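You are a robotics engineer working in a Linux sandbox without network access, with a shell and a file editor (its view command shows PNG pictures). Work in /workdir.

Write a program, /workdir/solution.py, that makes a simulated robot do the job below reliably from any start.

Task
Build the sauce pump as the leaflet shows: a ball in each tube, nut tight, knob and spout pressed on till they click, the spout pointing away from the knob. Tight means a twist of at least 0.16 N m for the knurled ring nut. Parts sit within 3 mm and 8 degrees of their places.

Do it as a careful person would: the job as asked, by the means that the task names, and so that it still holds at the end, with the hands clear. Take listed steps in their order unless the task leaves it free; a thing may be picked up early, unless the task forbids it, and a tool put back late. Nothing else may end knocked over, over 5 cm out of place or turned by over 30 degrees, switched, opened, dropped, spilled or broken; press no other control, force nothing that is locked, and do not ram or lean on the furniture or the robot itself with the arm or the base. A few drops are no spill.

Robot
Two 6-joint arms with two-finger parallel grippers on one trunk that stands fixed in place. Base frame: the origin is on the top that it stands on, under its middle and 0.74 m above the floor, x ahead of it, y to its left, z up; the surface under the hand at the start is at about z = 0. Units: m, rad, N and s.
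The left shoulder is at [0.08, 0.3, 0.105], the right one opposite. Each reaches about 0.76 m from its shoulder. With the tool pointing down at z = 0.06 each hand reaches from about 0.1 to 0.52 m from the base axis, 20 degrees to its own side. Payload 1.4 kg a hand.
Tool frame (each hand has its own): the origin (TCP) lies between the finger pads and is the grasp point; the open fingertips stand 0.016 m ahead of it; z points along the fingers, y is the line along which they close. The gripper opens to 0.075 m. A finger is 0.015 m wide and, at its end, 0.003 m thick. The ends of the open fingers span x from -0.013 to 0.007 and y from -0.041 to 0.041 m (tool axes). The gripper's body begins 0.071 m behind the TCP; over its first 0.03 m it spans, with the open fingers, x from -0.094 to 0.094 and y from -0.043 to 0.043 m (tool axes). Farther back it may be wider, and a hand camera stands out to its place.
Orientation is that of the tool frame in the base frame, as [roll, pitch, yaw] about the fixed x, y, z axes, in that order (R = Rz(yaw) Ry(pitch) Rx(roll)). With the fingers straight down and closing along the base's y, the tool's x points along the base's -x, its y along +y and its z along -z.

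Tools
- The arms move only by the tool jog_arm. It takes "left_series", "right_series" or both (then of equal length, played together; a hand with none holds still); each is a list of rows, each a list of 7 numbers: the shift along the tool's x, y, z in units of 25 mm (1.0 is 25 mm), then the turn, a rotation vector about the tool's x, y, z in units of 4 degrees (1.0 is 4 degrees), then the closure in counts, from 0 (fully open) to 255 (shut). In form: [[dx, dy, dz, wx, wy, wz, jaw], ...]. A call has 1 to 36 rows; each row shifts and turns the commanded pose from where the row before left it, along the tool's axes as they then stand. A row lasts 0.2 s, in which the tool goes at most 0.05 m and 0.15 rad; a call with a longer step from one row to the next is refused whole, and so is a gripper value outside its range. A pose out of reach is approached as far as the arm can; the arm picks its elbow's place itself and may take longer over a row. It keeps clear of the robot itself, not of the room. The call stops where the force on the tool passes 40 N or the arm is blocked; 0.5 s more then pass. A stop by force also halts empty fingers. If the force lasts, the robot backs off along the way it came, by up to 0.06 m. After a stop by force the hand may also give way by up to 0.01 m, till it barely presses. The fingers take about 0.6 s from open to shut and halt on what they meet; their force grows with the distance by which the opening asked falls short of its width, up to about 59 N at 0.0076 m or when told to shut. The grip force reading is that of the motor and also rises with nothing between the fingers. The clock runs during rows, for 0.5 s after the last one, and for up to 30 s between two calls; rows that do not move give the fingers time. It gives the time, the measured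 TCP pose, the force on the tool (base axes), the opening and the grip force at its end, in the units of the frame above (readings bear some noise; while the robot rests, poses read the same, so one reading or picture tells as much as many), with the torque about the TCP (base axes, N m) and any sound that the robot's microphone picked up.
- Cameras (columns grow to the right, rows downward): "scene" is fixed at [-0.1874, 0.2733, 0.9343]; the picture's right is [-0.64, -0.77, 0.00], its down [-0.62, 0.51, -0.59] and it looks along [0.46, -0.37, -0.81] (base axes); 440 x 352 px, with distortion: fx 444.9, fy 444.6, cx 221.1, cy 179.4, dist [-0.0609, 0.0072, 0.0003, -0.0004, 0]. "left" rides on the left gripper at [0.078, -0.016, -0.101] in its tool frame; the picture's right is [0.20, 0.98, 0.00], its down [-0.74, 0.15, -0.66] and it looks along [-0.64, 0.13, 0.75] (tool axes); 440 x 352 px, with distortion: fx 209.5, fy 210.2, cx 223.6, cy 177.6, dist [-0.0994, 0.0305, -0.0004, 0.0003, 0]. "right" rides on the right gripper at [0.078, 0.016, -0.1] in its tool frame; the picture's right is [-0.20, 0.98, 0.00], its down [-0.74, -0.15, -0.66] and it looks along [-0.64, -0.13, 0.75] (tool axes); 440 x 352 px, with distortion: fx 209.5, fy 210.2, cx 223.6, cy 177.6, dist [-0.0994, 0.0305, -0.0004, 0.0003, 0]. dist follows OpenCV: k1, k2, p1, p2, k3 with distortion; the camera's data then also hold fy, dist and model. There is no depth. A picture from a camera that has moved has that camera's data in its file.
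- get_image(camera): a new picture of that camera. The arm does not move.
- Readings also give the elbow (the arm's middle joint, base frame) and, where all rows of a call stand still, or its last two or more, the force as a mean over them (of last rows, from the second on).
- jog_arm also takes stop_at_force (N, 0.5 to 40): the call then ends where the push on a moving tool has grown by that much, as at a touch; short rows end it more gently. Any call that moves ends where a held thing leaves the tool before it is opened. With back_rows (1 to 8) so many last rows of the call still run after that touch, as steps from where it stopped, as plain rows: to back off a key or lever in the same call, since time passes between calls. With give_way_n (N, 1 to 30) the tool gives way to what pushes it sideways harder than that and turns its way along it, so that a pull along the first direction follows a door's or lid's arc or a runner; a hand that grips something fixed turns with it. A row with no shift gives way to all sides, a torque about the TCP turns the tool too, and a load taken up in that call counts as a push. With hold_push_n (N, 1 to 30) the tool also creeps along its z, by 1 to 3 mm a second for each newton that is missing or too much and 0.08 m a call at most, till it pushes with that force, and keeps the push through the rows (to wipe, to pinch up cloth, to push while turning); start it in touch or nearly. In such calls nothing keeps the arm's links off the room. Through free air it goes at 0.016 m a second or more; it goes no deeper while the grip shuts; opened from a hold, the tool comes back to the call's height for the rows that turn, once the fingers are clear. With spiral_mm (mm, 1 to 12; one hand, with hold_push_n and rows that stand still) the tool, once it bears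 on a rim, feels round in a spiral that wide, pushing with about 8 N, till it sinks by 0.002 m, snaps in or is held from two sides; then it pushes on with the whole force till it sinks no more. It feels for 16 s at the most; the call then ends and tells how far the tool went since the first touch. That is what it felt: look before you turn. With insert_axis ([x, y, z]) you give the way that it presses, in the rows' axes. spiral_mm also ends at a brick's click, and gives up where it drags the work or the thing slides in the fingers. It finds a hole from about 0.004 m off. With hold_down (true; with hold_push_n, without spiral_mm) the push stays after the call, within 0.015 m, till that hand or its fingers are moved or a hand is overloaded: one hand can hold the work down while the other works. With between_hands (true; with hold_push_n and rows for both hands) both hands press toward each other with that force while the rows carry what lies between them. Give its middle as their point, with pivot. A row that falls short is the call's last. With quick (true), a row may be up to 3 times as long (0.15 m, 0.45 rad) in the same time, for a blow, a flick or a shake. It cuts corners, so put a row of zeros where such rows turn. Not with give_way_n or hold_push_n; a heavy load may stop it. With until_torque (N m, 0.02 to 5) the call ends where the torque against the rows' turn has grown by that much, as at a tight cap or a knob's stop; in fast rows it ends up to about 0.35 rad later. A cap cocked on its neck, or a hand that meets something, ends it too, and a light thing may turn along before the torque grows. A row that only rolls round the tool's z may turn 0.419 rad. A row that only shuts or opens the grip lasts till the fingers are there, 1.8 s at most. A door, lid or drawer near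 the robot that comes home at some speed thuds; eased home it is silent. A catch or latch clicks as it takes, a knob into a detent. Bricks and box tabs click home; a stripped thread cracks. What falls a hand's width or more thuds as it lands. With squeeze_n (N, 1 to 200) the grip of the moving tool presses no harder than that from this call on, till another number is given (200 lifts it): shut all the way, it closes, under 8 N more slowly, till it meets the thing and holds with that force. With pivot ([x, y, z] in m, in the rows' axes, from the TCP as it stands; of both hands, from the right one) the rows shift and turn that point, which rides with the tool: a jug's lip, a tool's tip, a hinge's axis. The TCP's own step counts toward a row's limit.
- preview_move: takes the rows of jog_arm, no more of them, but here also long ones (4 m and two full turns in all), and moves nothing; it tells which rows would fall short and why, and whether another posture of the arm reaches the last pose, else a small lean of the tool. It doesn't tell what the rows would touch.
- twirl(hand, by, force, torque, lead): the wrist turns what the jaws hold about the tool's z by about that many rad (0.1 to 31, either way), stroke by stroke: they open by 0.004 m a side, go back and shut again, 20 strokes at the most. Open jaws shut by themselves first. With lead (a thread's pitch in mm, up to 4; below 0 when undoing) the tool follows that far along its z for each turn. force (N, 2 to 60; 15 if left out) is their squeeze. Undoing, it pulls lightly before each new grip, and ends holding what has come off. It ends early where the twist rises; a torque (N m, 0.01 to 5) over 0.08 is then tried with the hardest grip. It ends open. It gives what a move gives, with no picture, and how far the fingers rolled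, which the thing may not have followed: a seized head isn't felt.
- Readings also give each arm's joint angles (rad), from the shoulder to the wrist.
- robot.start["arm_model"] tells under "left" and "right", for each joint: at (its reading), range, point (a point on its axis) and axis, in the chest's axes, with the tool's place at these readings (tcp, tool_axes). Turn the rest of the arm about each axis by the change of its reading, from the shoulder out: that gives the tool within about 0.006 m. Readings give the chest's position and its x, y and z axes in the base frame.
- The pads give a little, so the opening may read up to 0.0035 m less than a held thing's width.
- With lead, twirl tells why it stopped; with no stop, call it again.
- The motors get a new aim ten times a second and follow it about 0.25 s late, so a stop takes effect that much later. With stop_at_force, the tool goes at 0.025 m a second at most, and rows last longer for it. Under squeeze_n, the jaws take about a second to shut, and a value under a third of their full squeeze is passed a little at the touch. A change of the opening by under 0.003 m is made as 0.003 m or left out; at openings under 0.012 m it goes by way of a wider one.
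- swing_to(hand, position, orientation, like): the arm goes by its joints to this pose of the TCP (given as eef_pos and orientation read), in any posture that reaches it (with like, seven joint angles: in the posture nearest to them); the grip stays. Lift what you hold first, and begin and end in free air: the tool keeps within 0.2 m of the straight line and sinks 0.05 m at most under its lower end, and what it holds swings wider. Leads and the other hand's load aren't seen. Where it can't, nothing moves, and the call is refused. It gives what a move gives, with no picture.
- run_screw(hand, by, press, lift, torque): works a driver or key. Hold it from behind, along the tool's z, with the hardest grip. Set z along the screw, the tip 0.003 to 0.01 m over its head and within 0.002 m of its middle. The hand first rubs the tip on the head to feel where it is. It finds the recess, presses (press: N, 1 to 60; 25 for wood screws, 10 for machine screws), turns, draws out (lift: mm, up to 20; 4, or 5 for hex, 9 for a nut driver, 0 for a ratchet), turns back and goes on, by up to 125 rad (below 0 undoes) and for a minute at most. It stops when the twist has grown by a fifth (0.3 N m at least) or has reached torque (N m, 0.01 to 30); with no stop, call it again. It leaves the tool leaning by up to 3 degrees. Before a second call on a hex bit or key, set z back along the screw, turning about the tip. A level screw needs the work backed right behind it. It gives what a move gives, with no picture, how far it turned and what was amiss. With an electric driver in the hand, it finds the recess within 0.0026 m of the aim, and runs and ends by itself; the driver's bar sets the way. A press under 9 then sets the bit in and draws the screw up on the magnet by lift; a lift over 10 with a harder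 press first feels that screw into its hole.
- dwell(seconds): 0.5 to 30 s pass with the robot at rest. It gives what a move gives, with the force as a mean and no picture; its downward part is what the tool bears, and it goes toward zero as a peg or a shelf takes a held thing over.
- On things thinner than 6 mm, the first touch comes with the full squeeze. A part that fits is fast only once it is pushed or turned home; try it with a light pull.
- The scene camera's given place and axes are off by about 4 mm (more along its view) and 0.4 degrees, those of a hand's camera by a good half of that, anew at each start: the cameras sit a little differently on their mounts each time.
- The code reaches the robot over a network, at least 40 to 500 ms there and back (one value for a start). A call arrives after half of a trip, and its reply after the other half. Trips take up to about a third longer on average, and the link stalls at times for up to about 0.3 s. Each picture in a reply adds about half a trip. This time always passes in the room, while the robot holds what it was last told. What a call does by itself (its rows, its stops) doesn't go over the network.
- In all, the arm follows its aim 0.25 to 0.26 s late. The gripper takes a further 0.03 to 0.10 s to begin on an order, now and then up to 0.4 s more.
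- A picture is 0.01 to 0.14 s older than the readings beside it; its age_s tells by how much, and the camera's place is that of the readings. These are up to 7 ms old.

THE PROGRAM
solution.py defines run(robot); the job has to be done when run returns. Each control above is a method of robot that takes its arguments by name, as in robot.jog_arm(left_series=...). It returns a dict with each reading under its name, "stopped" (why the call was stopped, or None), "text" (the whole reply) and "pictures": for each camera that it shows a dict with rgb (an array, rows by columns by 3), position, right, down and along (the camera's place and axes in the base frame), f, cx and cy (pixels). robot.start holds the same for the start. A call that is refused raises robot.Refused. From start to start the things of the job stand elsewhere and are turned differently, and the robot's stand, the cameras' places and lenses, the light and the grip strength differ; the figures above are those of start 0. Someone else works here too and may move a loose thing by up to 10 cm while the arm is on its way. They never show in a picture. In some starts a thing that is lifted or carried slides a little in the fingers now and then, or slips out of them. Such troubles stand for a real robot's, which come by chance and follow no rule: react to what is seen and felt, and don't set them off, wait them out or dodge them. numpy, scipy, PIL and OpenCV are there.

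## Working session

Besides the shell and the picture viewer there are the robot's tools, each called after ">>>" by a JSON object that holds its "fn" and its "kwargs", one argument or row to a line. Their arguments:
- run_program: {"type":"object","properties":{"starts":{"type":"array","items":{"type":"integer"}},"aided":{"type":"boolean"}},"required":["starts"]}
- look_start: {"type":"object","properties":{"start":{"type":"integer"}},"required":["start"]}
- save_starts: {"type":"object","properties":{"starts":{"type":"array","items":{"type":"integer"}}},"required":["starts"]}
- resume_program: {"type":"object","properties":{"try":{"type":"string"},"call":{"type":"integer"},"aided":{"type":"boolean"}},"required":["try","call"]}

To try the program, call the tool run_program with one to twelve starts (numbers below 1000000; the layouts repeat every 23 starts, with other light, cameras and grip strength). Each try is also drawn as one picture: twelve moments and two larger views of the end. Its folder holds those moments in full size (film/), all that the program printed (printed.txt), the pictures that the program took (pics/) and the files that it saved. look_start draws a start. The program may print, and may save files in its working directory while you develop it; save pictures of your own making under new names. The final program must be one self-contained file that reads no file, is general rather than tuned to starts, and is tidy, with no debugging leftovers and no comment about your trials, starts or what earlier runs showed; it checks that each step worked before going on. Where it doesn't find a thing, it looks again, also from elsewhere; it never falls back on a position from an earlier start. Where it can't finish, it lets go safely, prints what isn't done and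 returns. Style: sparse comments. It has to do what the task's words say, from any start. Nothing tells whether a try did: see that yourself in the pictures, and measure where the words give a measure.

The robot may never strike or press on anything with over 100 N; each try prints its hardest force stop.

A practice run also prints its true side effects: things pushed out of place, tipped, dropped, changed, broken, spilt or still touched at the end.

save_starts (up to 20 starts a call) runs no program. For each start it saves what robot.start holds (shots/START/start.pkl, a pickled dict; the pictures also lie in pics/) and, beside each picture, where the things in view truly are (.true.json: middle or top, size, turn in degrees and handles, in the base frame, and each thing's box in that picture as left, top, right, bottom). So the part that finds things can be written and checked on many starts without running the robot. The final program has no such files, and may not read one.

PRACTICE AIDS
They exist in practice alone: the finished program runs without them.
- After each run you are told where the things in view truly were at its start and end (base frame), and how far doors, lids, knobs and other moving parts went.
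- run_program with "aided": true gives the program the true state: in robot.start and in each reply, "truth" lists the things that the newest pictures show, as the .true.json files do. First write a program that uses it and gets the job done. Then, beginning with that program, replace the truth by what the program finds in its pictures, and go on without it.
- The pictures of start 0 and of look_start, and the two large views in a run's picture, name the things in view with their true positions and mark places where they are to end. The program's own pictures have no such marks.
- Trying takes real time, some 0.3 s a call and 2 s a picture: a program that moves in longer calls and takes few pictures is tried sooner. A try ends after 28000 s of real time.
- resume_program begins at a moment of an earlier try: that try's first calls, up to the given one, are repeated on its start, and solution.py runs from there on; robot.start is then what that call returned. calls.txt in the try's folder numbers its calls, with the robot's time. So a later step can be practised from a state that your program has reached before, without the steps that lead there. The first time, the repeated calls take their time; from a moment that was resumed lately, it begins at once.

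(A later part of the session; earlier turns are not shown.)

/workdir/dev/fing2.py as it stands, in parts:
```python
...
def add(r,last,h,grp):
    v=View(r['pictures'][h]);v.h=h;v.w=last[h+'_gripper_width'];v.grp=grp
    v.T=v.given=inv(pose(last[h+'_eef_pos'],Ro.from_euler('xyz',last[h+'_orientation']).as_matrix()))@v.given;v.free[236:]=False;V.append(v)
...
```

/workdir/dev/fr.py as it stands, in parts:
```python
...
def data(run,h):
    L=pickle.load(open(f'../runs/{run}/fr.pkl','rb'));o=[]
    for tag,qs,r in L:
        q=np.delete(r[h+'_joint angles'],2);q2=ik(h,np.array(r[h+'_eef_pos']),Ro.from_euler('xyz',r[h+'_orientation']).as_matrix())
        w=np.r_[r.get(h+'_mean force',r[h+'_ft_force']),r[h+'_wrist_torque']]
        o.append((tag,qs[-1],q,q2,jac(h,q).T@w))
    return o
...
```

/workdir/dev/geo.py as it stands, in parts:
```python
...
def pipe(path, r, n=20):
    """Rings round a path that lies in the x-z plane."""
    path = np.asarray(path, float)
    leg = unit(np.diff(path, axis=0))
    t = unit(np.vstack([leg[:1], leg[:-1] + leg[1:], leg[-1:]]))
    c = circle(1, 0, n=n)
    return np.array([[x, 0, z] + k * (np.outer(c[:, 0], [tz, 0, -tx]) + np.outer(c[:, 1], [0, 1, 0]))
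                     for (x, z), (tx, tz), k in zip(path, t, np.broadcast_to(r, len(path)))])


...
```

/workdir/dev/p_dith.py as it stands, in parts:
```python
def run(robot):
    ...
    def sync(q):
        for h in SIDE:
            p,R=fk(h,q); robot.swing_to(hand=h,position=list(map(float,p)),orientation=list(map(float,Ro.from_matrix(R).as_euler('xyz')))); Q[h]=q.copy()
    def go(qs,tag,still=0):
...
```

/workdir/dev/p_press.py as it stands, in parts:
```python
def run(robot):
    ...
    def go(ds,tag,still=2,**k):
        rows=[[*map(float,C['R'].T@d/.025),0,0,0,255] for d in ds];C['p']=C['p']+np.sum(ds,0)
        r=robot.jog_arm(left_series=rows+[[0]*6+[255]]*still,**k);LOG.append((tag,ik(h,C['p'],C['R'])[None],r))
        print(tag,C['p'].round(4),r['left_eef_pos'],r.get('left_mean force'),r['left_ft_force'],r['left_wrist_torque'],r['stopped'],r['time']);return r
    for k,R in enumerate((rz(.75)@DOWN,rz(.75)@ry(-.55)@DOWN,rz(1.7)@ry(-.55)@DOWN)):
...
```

```bash
cd /workdir; df -h . | tail -1
mkdir -p src; cat > src/10_geometry.py <<'E'
"""Builds the sauce pump.

The hand cameras fit the outlines of the parts. One Kalman filter holds the parts' places together with the
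errors of the arms, so every picture also calibrates the arm that took it. Lengths are in m, shapes in mm.
"""
import itertools

import cv2
import numpy as np
from scipy.sparse.csgraph import dijkstra
from scipy.spatial import cKDTree
from scipy.spatial.transform import Rotation

cv2.setNumThreads(1)
RANDOM = np.random.default_rng(0)
UP = np.array([0.0, 0.0, 1.0])


class Trouble(Exception):
    """A step went wrong in a way that a new attempt may mend."""


# ---------------------------------------------------------------- geometry

def size(v):
    return np.sqrt((np.asarray(v) ** 2).sum(-1))


def unit(v):
    return v / np.maximum(size(v), 1e-12)[..., None]


def pose(p=(0, 0, 0), R=np.eye(3)):
    p, R = np.asarray(p, float), np.asarray(R, float)
    T = np.zeros(np.broadcast_shapes(p.shape[:-1], R.shape[:-2]) + (4, 4))
    T[..., :3, :3], T[..., :3, 3], T[..., 3, 3] = R, p, 1
    return T


def shift(x=0.0, y=0.0, z=0.0):
    return pose(np.stack(np.broadcast_arrays(x, y, z), -1))


def about(axis, angle):
    T = np.zeros(np.shape(angle) + (4, 4))
    i, j = (axis + 1) % 3, (axis + 2) % 3
    T[..., axis, axis] = T[..., 3, 3] = 1
    T[..., i, i] = T[..., j, j] = np.cos(angle)
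    T[..., j, i] = np.sin(angle)
    T[..., i, j] = -T[..., j, i]
    return T


def inv(T):
    R = np.swapaxes(T[..., :3, :3], -1, -2)
    return pose(-(R @ T[..., :3, 3:])[..., 0], R)


def put(T, P):
    """Points P (one, or rows of them) carried by the poses T."""
    if np.ndim(P) == 1:
        return T[..., :3, :3] @ P + T[..., :3, 3]
    return P @ np.swapaxes(T[..., :3, :3], -1, -2) + T[..., None, :3, 3]


def rotation(v):
    return Rotation.from_rotvec(np.reshape(v, (-1, 3))).as_matrix().reshape(np.shape(v) + (3,))


def nudge(T, x):
    """T shifted by x[:3] and turned about its own origin by x[3:]."""
    return pose(T[..., :3, 3] + x[..., :3], rotation(x[..., 3:]) @ T[..., :3, :3])


def gap(A, B):
    """The nudge that takes A to B."""
    R = B[..., :3, :3] @ np.swapaxes(A[..., :3, :3], -1, -2)
    turn = Rotation.from_matrix(R.reshape(-1, 3, 3)).as_rotvec().reshape(R.shape[:-1])
    return np.concatenate([B[..., :3, 3] - A[..., :3, 3], turn], -1)


def lever(r):
    """Takes a nudge about one point to the same motion about a point r farther on."""
    G = np.eye(6)
    G[:3, 3:] = np.cross(np.eye(3), r).T
    return G


def grid(*axes):
    return np.stack(np.meshgrid(*axes, indexing="ij"), -1).reshape(-1, len(axes))


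def all_round(n):
    return np.arange(n) * 2 * np.pi / n


def yaw(T):
    return np.arctan2(T[..., 1, 0], T[..., 0, 0])


def lean(T):
    return np.arccos(np.clip(T[..., 2, 2], -1, 1))


E
cat > src/20_shapes.py <<'E'
# ---------------------------------------------------------------- shapes

def circle(r, z, x=0.0, y=0.0, n=32):
    return np.c_[x + r * np.cos(all_round(n)), y + r * np.sin(all_round(n)), np.full(n, z)]


def lathe(profile, x=0.0, y=0.0, n=32):
    return np.array([circle(max(r, 1e-3), z, x, y, n) for r, z in profile])


def rounded(hx, hy, r, z):
    a = np.concatenate([np.linspace(k, k + 1, 6) for k in range(4)]) * np.pi / 2
    sx, sy = np.repeat([1, -1, -1, 1], 6), np.repeat([1, 1, -1, -1], 6)
    return np.c_[sx * (hx - r) + r * np.cos(a), sy * (hy - r) + r * np.sin(a), np.full(24, z)]


def capped(rings):
    ends = [ring.mean(0) + (ring - ring.mean(0)) * 1e-4 for ring in (rings[0], rings[-1])]
    return np.array([ends[0], *rings, ends[1]])


def block(lo, hi):
    ring = np.array([[hi[0], hi[1]], [lo[0], hi[1]], [lo[0], lo[1]], [hi[0], lo[1]]], float)
    return capped([np.c_[ring, np.full(4, z)] for z in (lo[2], hi[2])])


def pipe(path, r, n=16):
    """Rings round a path that lies in the x-z plane."""
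    leg = unit(np.diff(path, axis=0))
    along = unit(np.vstack([leg[:1], leg[:-1] + leg[1:], leg[-1:]]))
    ring = circle(r, 0, n=n)
    return np.array([[x, 0, z] + np.outer(ring[:, 0], [tz, 0, -tx]) + np.outer(ring[:, 1], [0, 1, 0])
                     for (x, z), (tx, tz) in zip(path, along)])


def bent(corners, fillets):
    corners, t = np.array(corners, float), np.linspace(0, 1, 5)[:, None]
    bends = [(1 - t) ** 2 * (b + unit(a - b) * k) + 2 * t * (1 - t) * b + t * t * (b + unit(c - b) * k)
             for a, b, c, k in zip(corners, corners[1:], corners[2:], fillets)]
    return np.vstack([corners[:1], *bends, corners[-1:]])


def spread(a, b, step):
    """For each line from a to b, points about a step apart, and the line that each belongs to."""
    count = np.maximum(np.round(size(b - a) / step), 1).astype(int)
    i = np.repeat(np.arange(len(a)), count)
    part = (np.arange(len(i)) - np.repeat(np.cumsum(count) - count, count) + 0.5) / count[i]
    return a[i] + (b - a)[i] * part[:, None], i, (size(b - a) / count)[i]


def thinned(P, step):
    return P[np.unique(np.round(P / step).astype(int), axis=0, return_index=True)[1]]


class Shape:
    """Skins stretched over rings, with the edges that a camera can see of them."""

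    def __init__(self, skins, step=2.5, solid=None):
        lines, faces = [], []
        for g in skins:
            h = np.roll(g, -1, 1)
            n = unit(np.cross(h[1:] - g[:-1], g[1:] - h[:-1]))
            wide = size(h - g) > 0.05
            lines.append([v[wide[1:-1]] for v in (g[1:-1], h[1:-1], n[:-1], n[1:])])
            lines.append([v[wide[1:] & wide[:-1]] for v in (g[:-1], g[1:], n, np.roll(n, 1, 1))])
        for g in skins if solid is None else solid:
            h = np.roll(g, -1, 1)
            faces += [np.stack(t, 2).reshape(-1, 3, 3) for t in ((g[:-1], h[:-1], h[1:]), (g[:-1], h[1:], g[1:]))]
        a, b, n1, n2 = (np.vstack(v) for v in zip(*lines))
        folded = (n1 * n2).sum(1) < 0.99999
        a, b, n1, n2 = a[folded], b[folded], n1[folded], n2[folded]
        self.P, i, self.length = spread(a / 1000, b / 1000, step / 1000)
        self.tangent, self.n1, self.n2 = unit(b - a)[i], n1[i], n2[i]
        self.sharp = (self.n1 * self.n2).sum(1) < 0.8
        faces = np.vstack(faces) / 1000
        n = np.cross(faces[:, 1] - faces[:, 0], faces[:, 2] - faces[:, 0])
        self.faces, self.normals, self.areas = (v[size(n) > 1e-7] for v in (faces, unit(n), size(n) / 2))
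        self.middle = (self.P.min(0) + self.P.max(0)) / 2
        self.radius = size(self.P - self.middle).max()

    def surface(self, n):
        """Points strewn evenly over the shape, with their normals."""
        i = RANDOM.choice(len(self.faces), n, p=self.areas / self.areas.sum())
        return (RANDOM.dirichlet(np.ones(3), n)[..., None] * self.faces[i]).sum(1), self.normals[i]

    def hides(self, eye, P, slack=0.0015):
        """Which of the points P the shape hides from the eye, all in the shape's frame."""
        rays = P - eye
        far = size(rays)
        near = size(np.cross(rays, self.middle - eye)) < self.radius * far
        hidden = np.zeros(len(P), bool)
        if near.any():
            faces = self.faces[((eye - self.faces[:, 0]) * self.normals).sum(1) > 1e-5] - eye
            w = np.linalg.inv(faces).transpose(2, 0, 1).astype(np.float32) @ rays[near].T.astype(np.float32)
            hidden[near] = ((w.min(0) >= 0) & (w.sum(0) > 1 + slack / far[near])).any(0)
        return hidden

    def edges(self, eye):
        front1, front2 = (((eye - self.P) * n).sum(1) > 0 for n in (self.n1, self.n2))
        i = np.flatnonzero((front1 != front2) | (self.sharp & front1))
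        return i[~self.hides(eye, self.P[i])]


E
cat > src/30_parts.py <<'E'
# ---------------------------------------------------------------- the parts

BIG_TUBE, SMALL_TUBE, TUBE_TOP = -0.0309, 0.0343, 0.130
CROCK_TOP, CROCK_FLOOR = 0.110, 0.006


def crock_skins():
    profile = ((2, 0), (0, 2), (0, 108.2), (0.7, 109.4), (2, 110), (3.9, 110), (5.2, 109.4), (5.9, 108.2), (5.9, 6))
    return [np.array([rounded(75 - i, 50 - i, 15 - i, z) for i, z in profile])]


def body_skins():
    big, small = BIG_TUBE * 1000, SMALL_TUBE * 1000
    a, b = np.linspace(1.525, 2 * np.pi - 1.525, 18), np.linspace(-1.525, 1.525, 14)
    foot = np.c_[np.r_[big + 20 * np.cos(a), small + 17 * np.cos(b)], np.r_[20 * np.sin(a), 17 * np.sin(b)]]
    return [capped([np.c_[foot, np.full(32, z)] for z in (0, 15)]),
            lathe([(18, 15), (18, 130), (14.8, 130), (14.8, 15)], big),
            lathe([(10.9, 15), (10.9, 130), (7.8, 130), (7.8, 15)], small)]


def lid_skins():
    return [block((-76, -51, 0), (76, 51, 2)), block((-40, 48.6, 2), (40, 51, 17)),
            block((-40, -51, 2), (40, -48.6, 17)),
            lathe([(20, 2), (19, 2), (19, 0)], -30), lathe([(13.2, 2), (12.2, 2), (12.2, 0)], 35)]


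def spring_skins(radius=11.5, wire=0.8, turns=8.5):
    a = np.linspace(0, 2 * np.pi * turns, int(turns * 14))
    out, ring = np.c_[np.cos(a), np.sin(a), 0 * a], circle(wire, 0, n=12)[None]
    middle = out * radius + np.outer(np.linspace(wire, 50 - wire, len(a)), UP)
    return [middle[:, None] + ring[..., :1] * out[:, None] - ring[..., 1:2] * UP]


def spout_skins():
    path = bent([(0, 36.6), (0, 61.2), (57.5, 69.2), (69.9, 50.8)], (13.2, 9.5))
    tip = path[-1] + unit(path[-1] - path[-2]) * 9.8
    return [lathe([(11.2, 8), (12.4, 0), (15, 0), (15, 29.8), (5.4, 36.6), (5.4, 36.7)]), pipe(path, 5.4),
            capped(pipe(np.array([path[-1], tip]), 6))]


def leaflet_skins():
    return [put(shift(0, -96, 4.7) @ about(0, np.radians(60)), block((-210, 0, -3), (210, 301.4, 0)))]


def board_skins():
    return [block((-125, -70, 0), (125, 70, 10))]


class Kind:
    """What is known of a sort of part. Its origin is at its foot and its z points up when it stands."""

    def __init__(self, name, skins, colour, mass=0.0, lathed=False, solid=None):
        self.name, self.colour, self.mass, self.lathed = name, colour, mass, lathed
        self.shape = Shape(skins, solid=solid)
        step = float(np.clip(self.shape.radius / 20, 0.002, 0.01))
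        strewn = self.shape.surface(int(4 * self.shape.areas.sum() / step ** 2))[0]
        self.points = thinned(np.vstack([self.shape.P, strewn]), step)
        self.hull = thinned(self.points, 0.008)


CROCK = Kind("crock", crock_skins(), "tan")
BOARD = Kind("board", board_skins(), "tan")
LEAFLET = Kind("leaflet", leaflet_skins(), "white")
BODY = Kind("body", body_skins(), "steel")
LID = Kind("lid", lid_skins(), "steel")
SPOUT = Kind("spout", spout_skins(), "steel")
SPRING = Kind("spring", spring_skins(), "steel", solid=[lathe([(9, 0), (9, 0.1)])])
BALL = Kind("ball", [lathe([(6.4 * np.sin(t), 6.4 - 6.4 * np.cos(t)) for t in np.linspace(0, np.pi, 13)], n=24)],
            "steel", lathed=True)
PLUNGER = Kind("plunger", [lathe([(0, 0), (14.1, 0), (14.1, 15.5), (6, 15.5), (6, 113.5), (4.5, 115), (0, 115)])],
               "steel", lathed=True)
NUT = Kind("nut", [lathe([(0, 0), (23.9, 0), (23.9, 22.2), (22.1, 24), (6.4, 24), (6.4, 14)])], "steel", lathed=True)
COLLAR = Kind("collar", [lathe([(7.1, 6.5), (7.1, 0), (12.8, 0), (12.8, 13), (7.1, 13), (7.1, 6.5)])], "white",
              lathed=True)
KNOB = Kind("knob", [lathe([(0, 0), (11.2, 0), (11.2, 15), (20.2, 17), (20.2, 25), (15.6, 32), (0, 32)])], "red",
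            lathed=True)


class Thing:
    """A part in the room. While a hand holds it, T is its pose in the tool frame."""

    def __init__(self, kind, T):
        self.kind, self.T, self.hand = kind, T, None

    def where(self):
        return self.T if self.hand is None else self.hand.tool() @ self.T


E
cat > src/40_arm.py <<'E'
# ---------------------------------------------------------------- the arms

LINKS = np.array([0.02, 0.264, 0.245, 0.06, 0.074, 0.1663, 0.044])
LOW = np.array([-2.583, -1.535, 0.035, -1.535, 0.035, -2.059])
HIGH = np.array([3.019, 2.059, 3.054, 1.535, 3.106, 2.059])
STIFFNESS = np.array([80.0, 80, 80, 10, 10, 10])
FRICTION = np.array([5, 6, 9, -7, -6.5, 6.5]) / 1000  # as lag in rad; the signs make a shake cancel at the tool
SHAKE = np.geomspace(3.5, 1.5, 7) * (-1) ** np.arange(7)
SWEEP = np.array([0.4, 0.45, 0.4, 0.25, 0.2, 0.1])  # roughly how far the hand goes per rad of each joint
OPEN = 0.075

# How far the true arm may be from its readings. The last two change as it moves.
DOUBTS = dict(zero=[0.01, 0.015, 0.02, 0.06, 0.025, 0.035], flex=[0.002, 0.003, 0.01], play=[0.002] * 3 + [0.005] * 3,
              links=[0.0015] * 7, base=[0.02] * 3 + [0.015] * 3, mount=[0.002] * 3 + [0.003] * 3,
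              drift=[0.002] * 3 + [0.003] * 3, slack=[0.001] * 3 + [0.003] * 3)
DOUBT = np.concatenate(list(DOUBTS.values()))
SLOT = {name: slice(end - len(v), end)
        for (name, v), end in zip(DOUBTS.items(), np.cumsum([len(v) for v in DOUBTS.values()]))}

# Sections of a finger from its root to its tip: z, back and front x, thickness, gap to the pad's plane.
FINGER = np.array([[-66, -50, 13, 20, 3], [-55, -41, 7.8, 23.3, 3.5], [-18, -30.5, 7.8, 7.7, 0], [16, -7, 5.2, 2.3, 0]])


def finger_shapes(swell):
    rings = capped([np.array([[f + swell, g, z], [f + swell, t + swell, z], [b - swell, min(t, 8) + swell, z],
                              [b - swell, 0, z]]) + [0, 0, swell] for z, b, f, t, g in FINGER])
    return Shape([rings]), Shape([(rings * [1, -1, 1])[:, ::-1]])


def finger_balls():
    balls = []
    for z in (14.5, 11, 7, 3, -1, -6, -11, -17, -24, -32, -41, -51, -60):
        back, front, thick = (np.interp(z, FINGER[:, 0], FINGER[:, k]) for k in (1, 2, 3))
        r = max(thick / 2, 1.5)
        back = min(back, -11)
        balls += [(x, r, z, r) for x in np.linspace(back + r, front - r, int((front - back) / (2 * r + 1)) + 1)]
    return np.array(balls) / 1000


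FINGERS, STOUT_FINGERS, FINGER_BALLS = finger_shapes(0), finger_shapes(1.2), finger_balls()
PALM = Shape([block((-94, -45, -104), (4, 45, -66)), block((-78, -34, -205), (-10, 34, -104)),
              block((4, -32, -125), (94, 32, -88))])
PALM_BALLS = np.array([(x, y, -86, 21) for x in (-76, -46, -16) for y in (-27, 0, 27)]
                      + [(-44, 0, z, 37) for z in (-120, -145, -170)]
                      + [(x, 0, -118, 12) for x in (5, 25, 45, 65)]) / 1000
LIMB = Shape([block((-36, -36, -30), (36, 36, 290))])


def chain(side, q, links=LINKS):
    """The frames of upper arm, forearm, wrist and tool at the joint angles q."""
    q, L = np.moveaxis(q, -1, 0), np.moveaxis(links, -1, 0)
    upper = shift(0.06, 0.3 * side, 0.105) @ about(2, -side * q[0]) @ shift(L[0]) @ about(1, q[1])
    fore = upper @ shift(z=L[1]) @ about(1, q[2])
    wrist = fore @ shift(-L[3], 0, L[2]) @ about(1, q[3])
    hand = wrist @ shift(z=L[4]) @ about(0, -side * (q[4] - np.pi / 2)) @ about(2, -side * q[5])
    return upper, fore, wrist, hand @ shift(L[6], 0, L[5])


def joints(side, T):
    """The joint angles at which the tool reads T; nan where it is out of reach."""
    w = put(T, np.array([-LINKS[6], 0, -LINKS[5]])) - [0.06, 0.3 * side, 0.105]
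    heading = np.arctan2(w[..., 1], w[..., 0])
    M = about(2, -heading) @ T
    pitch = (np.arctan2(M[..., 0, 2], M[..., 2, 2]) + np.pi / 4) % (2 * np.pi) - np.pi / 4
    swing = -np.arcsin(np.clip(M[..., 1, 2], -1, 1))
    roll = yaw(about(0, -swing) @ about(1, -pitch) @ M)
    x, h = size(w[..., :2]) - LINKS[0] - LINKS[4] * np.sin(pitch), w[..., 2] - LINKS[4] * np.cos(pitch)
    a, b = LINKS[1], np.hypot(LINKS[2], LINKS[3])
    bend = (x * x + h * h - a * a - b * b) / (2 * a * b)
    bend = np.arccos(np.where(abs(bend) < 1, bend, np.nan))
    q2 = np.arctan2(x, h) - np.arctan2(b * np.sin(bend), a + b * np.cos(bend))
    q3 = bend + np.arctan2(LINKS[3], LINKS[2])
    return np.stack([-side * heading, q2, q3, pitch - q2 - q3, np.pi / 2 - side * swing, -side * roll], -1)


def leeway(q):
    """How far the joints are from their stops, from a straight elbow and from a folded wrist."""
    room = np.minimum(q - LOW - [0, 0, 0.45, 0, 0.3, 0], HIGH - q - [0, 0, 0.2, 0, 0.3, 0]).min(-1)
    return np.nan_to_num(room, nan=-1.0)


def weight_torques(q):
    wrist = 1.5 * np.sin(q[..., 1:4].sum(-1)) * np.sin(q[..., 4])
    fore = q[..., 1] + q[..., 2]
    elbow = wrist + 4.6 * np.sin(fore) - 1.1 * np.cos(fore)
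    return np.stack([elbow + 8 * np.sin(q[..., 1]), elbow, wrist], -1)


def seen_pose(picture):
    axes = np.c_[picture["right"], picture["down"], picture["along"]]
    return pose(picture["position"], Rotation.from_matrix(axes).as_matrix())


class Arm:
    """One arm: its calibration, and a drive that makes up for the friction and softness of its joints."""

    def __init__(self, robot, name):
        self.robot, self.name, self.side = robot, name, 1.0 if name == "left" else -1.0
        self.errors = np.zeros(len(DOUBT))
        self.way, self.bias, self.travelled = np.zeros(6), np.zeros(6), np.zeros(6)
        self.held, self.jaw, self.heard, self.q = None, 0.0, "", None
        self.read(robot.start)
        self.goal = self.aim = self.q
        self.aim_known = False
        self.mount = inv(chain(self.side, self.q)[3]) @ seen_pose(robot.start["pictures"][name])

    def read(self, reply):
        turn = Rotation.from_euler("xyz", reply[self.name + "_orientation"]).as_matrix()
        self.now_at(joints(self.side, pose(reply[self.name + "_eef_pos"], turn)))
        self.width = reply[self.name + "_gripper_width"]
        self.heard += " ".join(line for line in reply["text"].lower().splitlines() if "sound" in line)

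    def now_at(self, q):
        if self.q is not None:
            self.travelled += abs(q - self.q)
            self.way = np.clip(self.way + (q - self.q) / 0.005, -1, 1)
        self.q = q

    def frames(self, q, errors=None, way=0.0):
        e = self.errors if errors is None else errors
        true = q + e[..., SLOT["zero"]] + e[..., SLOT["drift"]] + e[..., SLOT["slack"]] + e[..., SLOT["play"]] * way
        true[..., 1:4] += e[..., SLOT["flex"]] * weight_torques(q)
        foot = shift(0.06, 0.3 * self.side)
        base = nudge(foot, e[..., SLOT["base"]]) @ inv(foot)
        return [base @ T for T in chain(self.side, true, LINKS + e[..., SLOT["links"]])]

    def tool(self, errors=None):
        return self.frames(self.q, errors, self.way)[3]

    def eye(self, errors=None):
        """The camera in the tool frame."""
        return nudge(self.mount, (self.errors if errors is None else errors)[..., SLOT["mount"]])

    def solve(self, T, exact=True, way=0.0):
        """The joint readings at which the tool truly is at T."""
        foot = shift(0.06, 0.3 * self.side)
        rough = foot @ inv(nudge(foot, self.errors[SLOT["base"]]))
        want = joints(self.side, rough @ T)
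        q = want - self.errors[SLOT["zero"]]
        for _ in range(2 * exact):
            q = q + want - joints(self.side, rough @ self.frames(q, way=way)[3])
        return q

    def balls(self, q, opening):
        """Spheres that cover the arm at the joint readings q: centres, radii and how many belong to the fingers."""
        upper, fore, wrist, tool = self.frames(q)
        finger = FINGER_BALLS + [0, opening / 2, 0, 0]
        hand = np.vstack([finger, finger * [1, -1, 1, 1], PALM_BALLS, [*put(self.mount, -0.009 * UP), 0.021]])
        along = np.linspace(0, 1, 7)[:, None]
        groups = [(tool, hand), (wrist, np.array([[0, 0, 0, 0.04], [0, 0, 0.04, 0.036], [0.045, 0, 0.074, 0.04]])),
                  (fore, along * [0, 0, 0.21, 0] + [-0.055, 0, 0.02, 0.038]),
                  (upper, along * [0, 0, 0.264, 0] + [0, 0, 0, 0.048])]
        centres = np.concatenate([put(T, b[:, :3]) for T, b in groups], -2)
        return centres, np.concatenate([b[:, 3] for _, b in groups]), 2 * len(finger)

    def fingers(self, shapes=FINGERS):
        return [(shape, shift(y=sign * self.width / 2)) for shape, sign in zip(shapes, (1, -1))]

    def solids(self):
        upper, fore, _, tool = self.frames(self.q, way=self.way)
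        return ([(shape, tool @ T) for shape, T in self.fingers(STOUT_FINGERS)]
                + [(PALM, tool), (LIMB, upper), (LIMB, fore @ shift(-0.055))])

    def effort(self, q, force, point):
        """How far the joints' aims must lead for a force at a point of the tool frame."""
        P = put(chain(self.side, q[..., None, :] + np.vstack([np.zeros(6), np.eye(6) * 1e-5]))[3], point)
        return ((P[..., 1:, :] - P[..., :1, :]) * np.asarray(force)[..., None, :]).sum(-1) / 1e-5 / STIFFNESS

    def sag(self, q):
        if self.held is None:
            return self.bias
        kind = self.held.kind
        return self.bias + self.effort(q, UP * 9.8 * kind.mass, put(self.held.T, kind.shape.middle))

    def synchronise(self):
        """Learns the commanded pose by naming one. Only in free air."""
        T = chain(self.side, self.q + self.sag(self.q))[3]
        self.read(self.robot.swing_to(hand=self.name, position=T[:3, 3].tolist(),
                                      orientation=Rotation.from_matrix(T[:3, :3]).as_euler("xyz").tolist()))
        self.aim, self.goal, self.aim_known = joints(self.side, T), self.q, True

    def send(self, aims, **options):
        aims = np.vstack([self.aim, np.clip(aims, LOW + 0.005, HIGH - 0.005)])
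        T = chain(self.side, aims)[3]
        step = gap(T[:-1], T[1:])
        pieces = np.maximum(size(step[:, :3]) / 0.046, size(step[:, 3:]) / 0.14).astype(int) + 1
        aims = np.vstack([aims[:1]] + [np.linspace(a, b, n + 1)[1:] for a, b, n in zip(aims, aims[1:], pieces)])
        T = chain(self.side, aims)[3]
        rows = gap(np.eye(4), inv(T[:-1]) @ T[1:]) / np.repeat([0.025, np.radians(4)], 3)
        rows = np.c_[rows, np.full(len(rows), self.jaw)]
        for first in range(0, len(rows), 36):
            reply = self.robot.jog_arm(**{self.name + "_series": rows[first:first + 36].tolist()}, **options)
            self.read(reply)
            if reply["stopped"]:
                self.goal = self.aim = self.q
                self.aim_known = False
                raise Trouble(f"the {self.name} arm {reply['stopped']}")
        self.aim = aims[-1]

    def drive(self, path, lead=0.0, shake=0.0, settle=False):
        """Goes through the joint readings of path, one a row. A shake frees the joints of their friction."""
        path = np.atleast_2d(path)
        if shake:
            extra = np.outer((-1) ** np.arange(len(path)), FRICTION) * shake
        else:
            extra = np.clip(np.diff(path, axis=0, prepend=self.goal[None]) / 0.001, -1, 1) * abs(FRICTION)
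        aims = path + self.sag(path) + lead
        end = aims[-1] + np.outer(np.r_[SHAKE, 0] if settle else [0], FRICTION)
        self.goal = path[-1]
        self.send(np.vstack([aims + extra, end if settle or shake else aims[-1] + extra[-1]]))
        if settle or shake:
            self.way = self.way / 2
            self.travelled += 0.005

    def line(self, T, step=0.012, start=None):
        """The joint readings that take the tool straight to T."""
        start = self.frames(self.goal)[3] if start is None else start
        x = gap(start, T)
        n = int(max(size(x[:3]), size(x[3:]) * 0.15) / step) + 1
        path = self.solve(nudge(start, np.linspace(0, 1, n + 1)[1:, None] * x))
        if (leeway(path) < -0.02).any():
            raise Trouble(f"the {self.name} arm does not reach")
        return path

    def set_jaw(self, opening, squeeze=None):
        self.jaw = float(np.clip(255 * (1 - opening / OPEN), 0, 255))
        self.send(np.tile(self.aim, (1 if squeeze is None else 2, 1)), **({"squeeze_n": squeeze} if squeeze else {}))


E
```

```text
/dev/vda        252G  1.6G   80G   2% /
```

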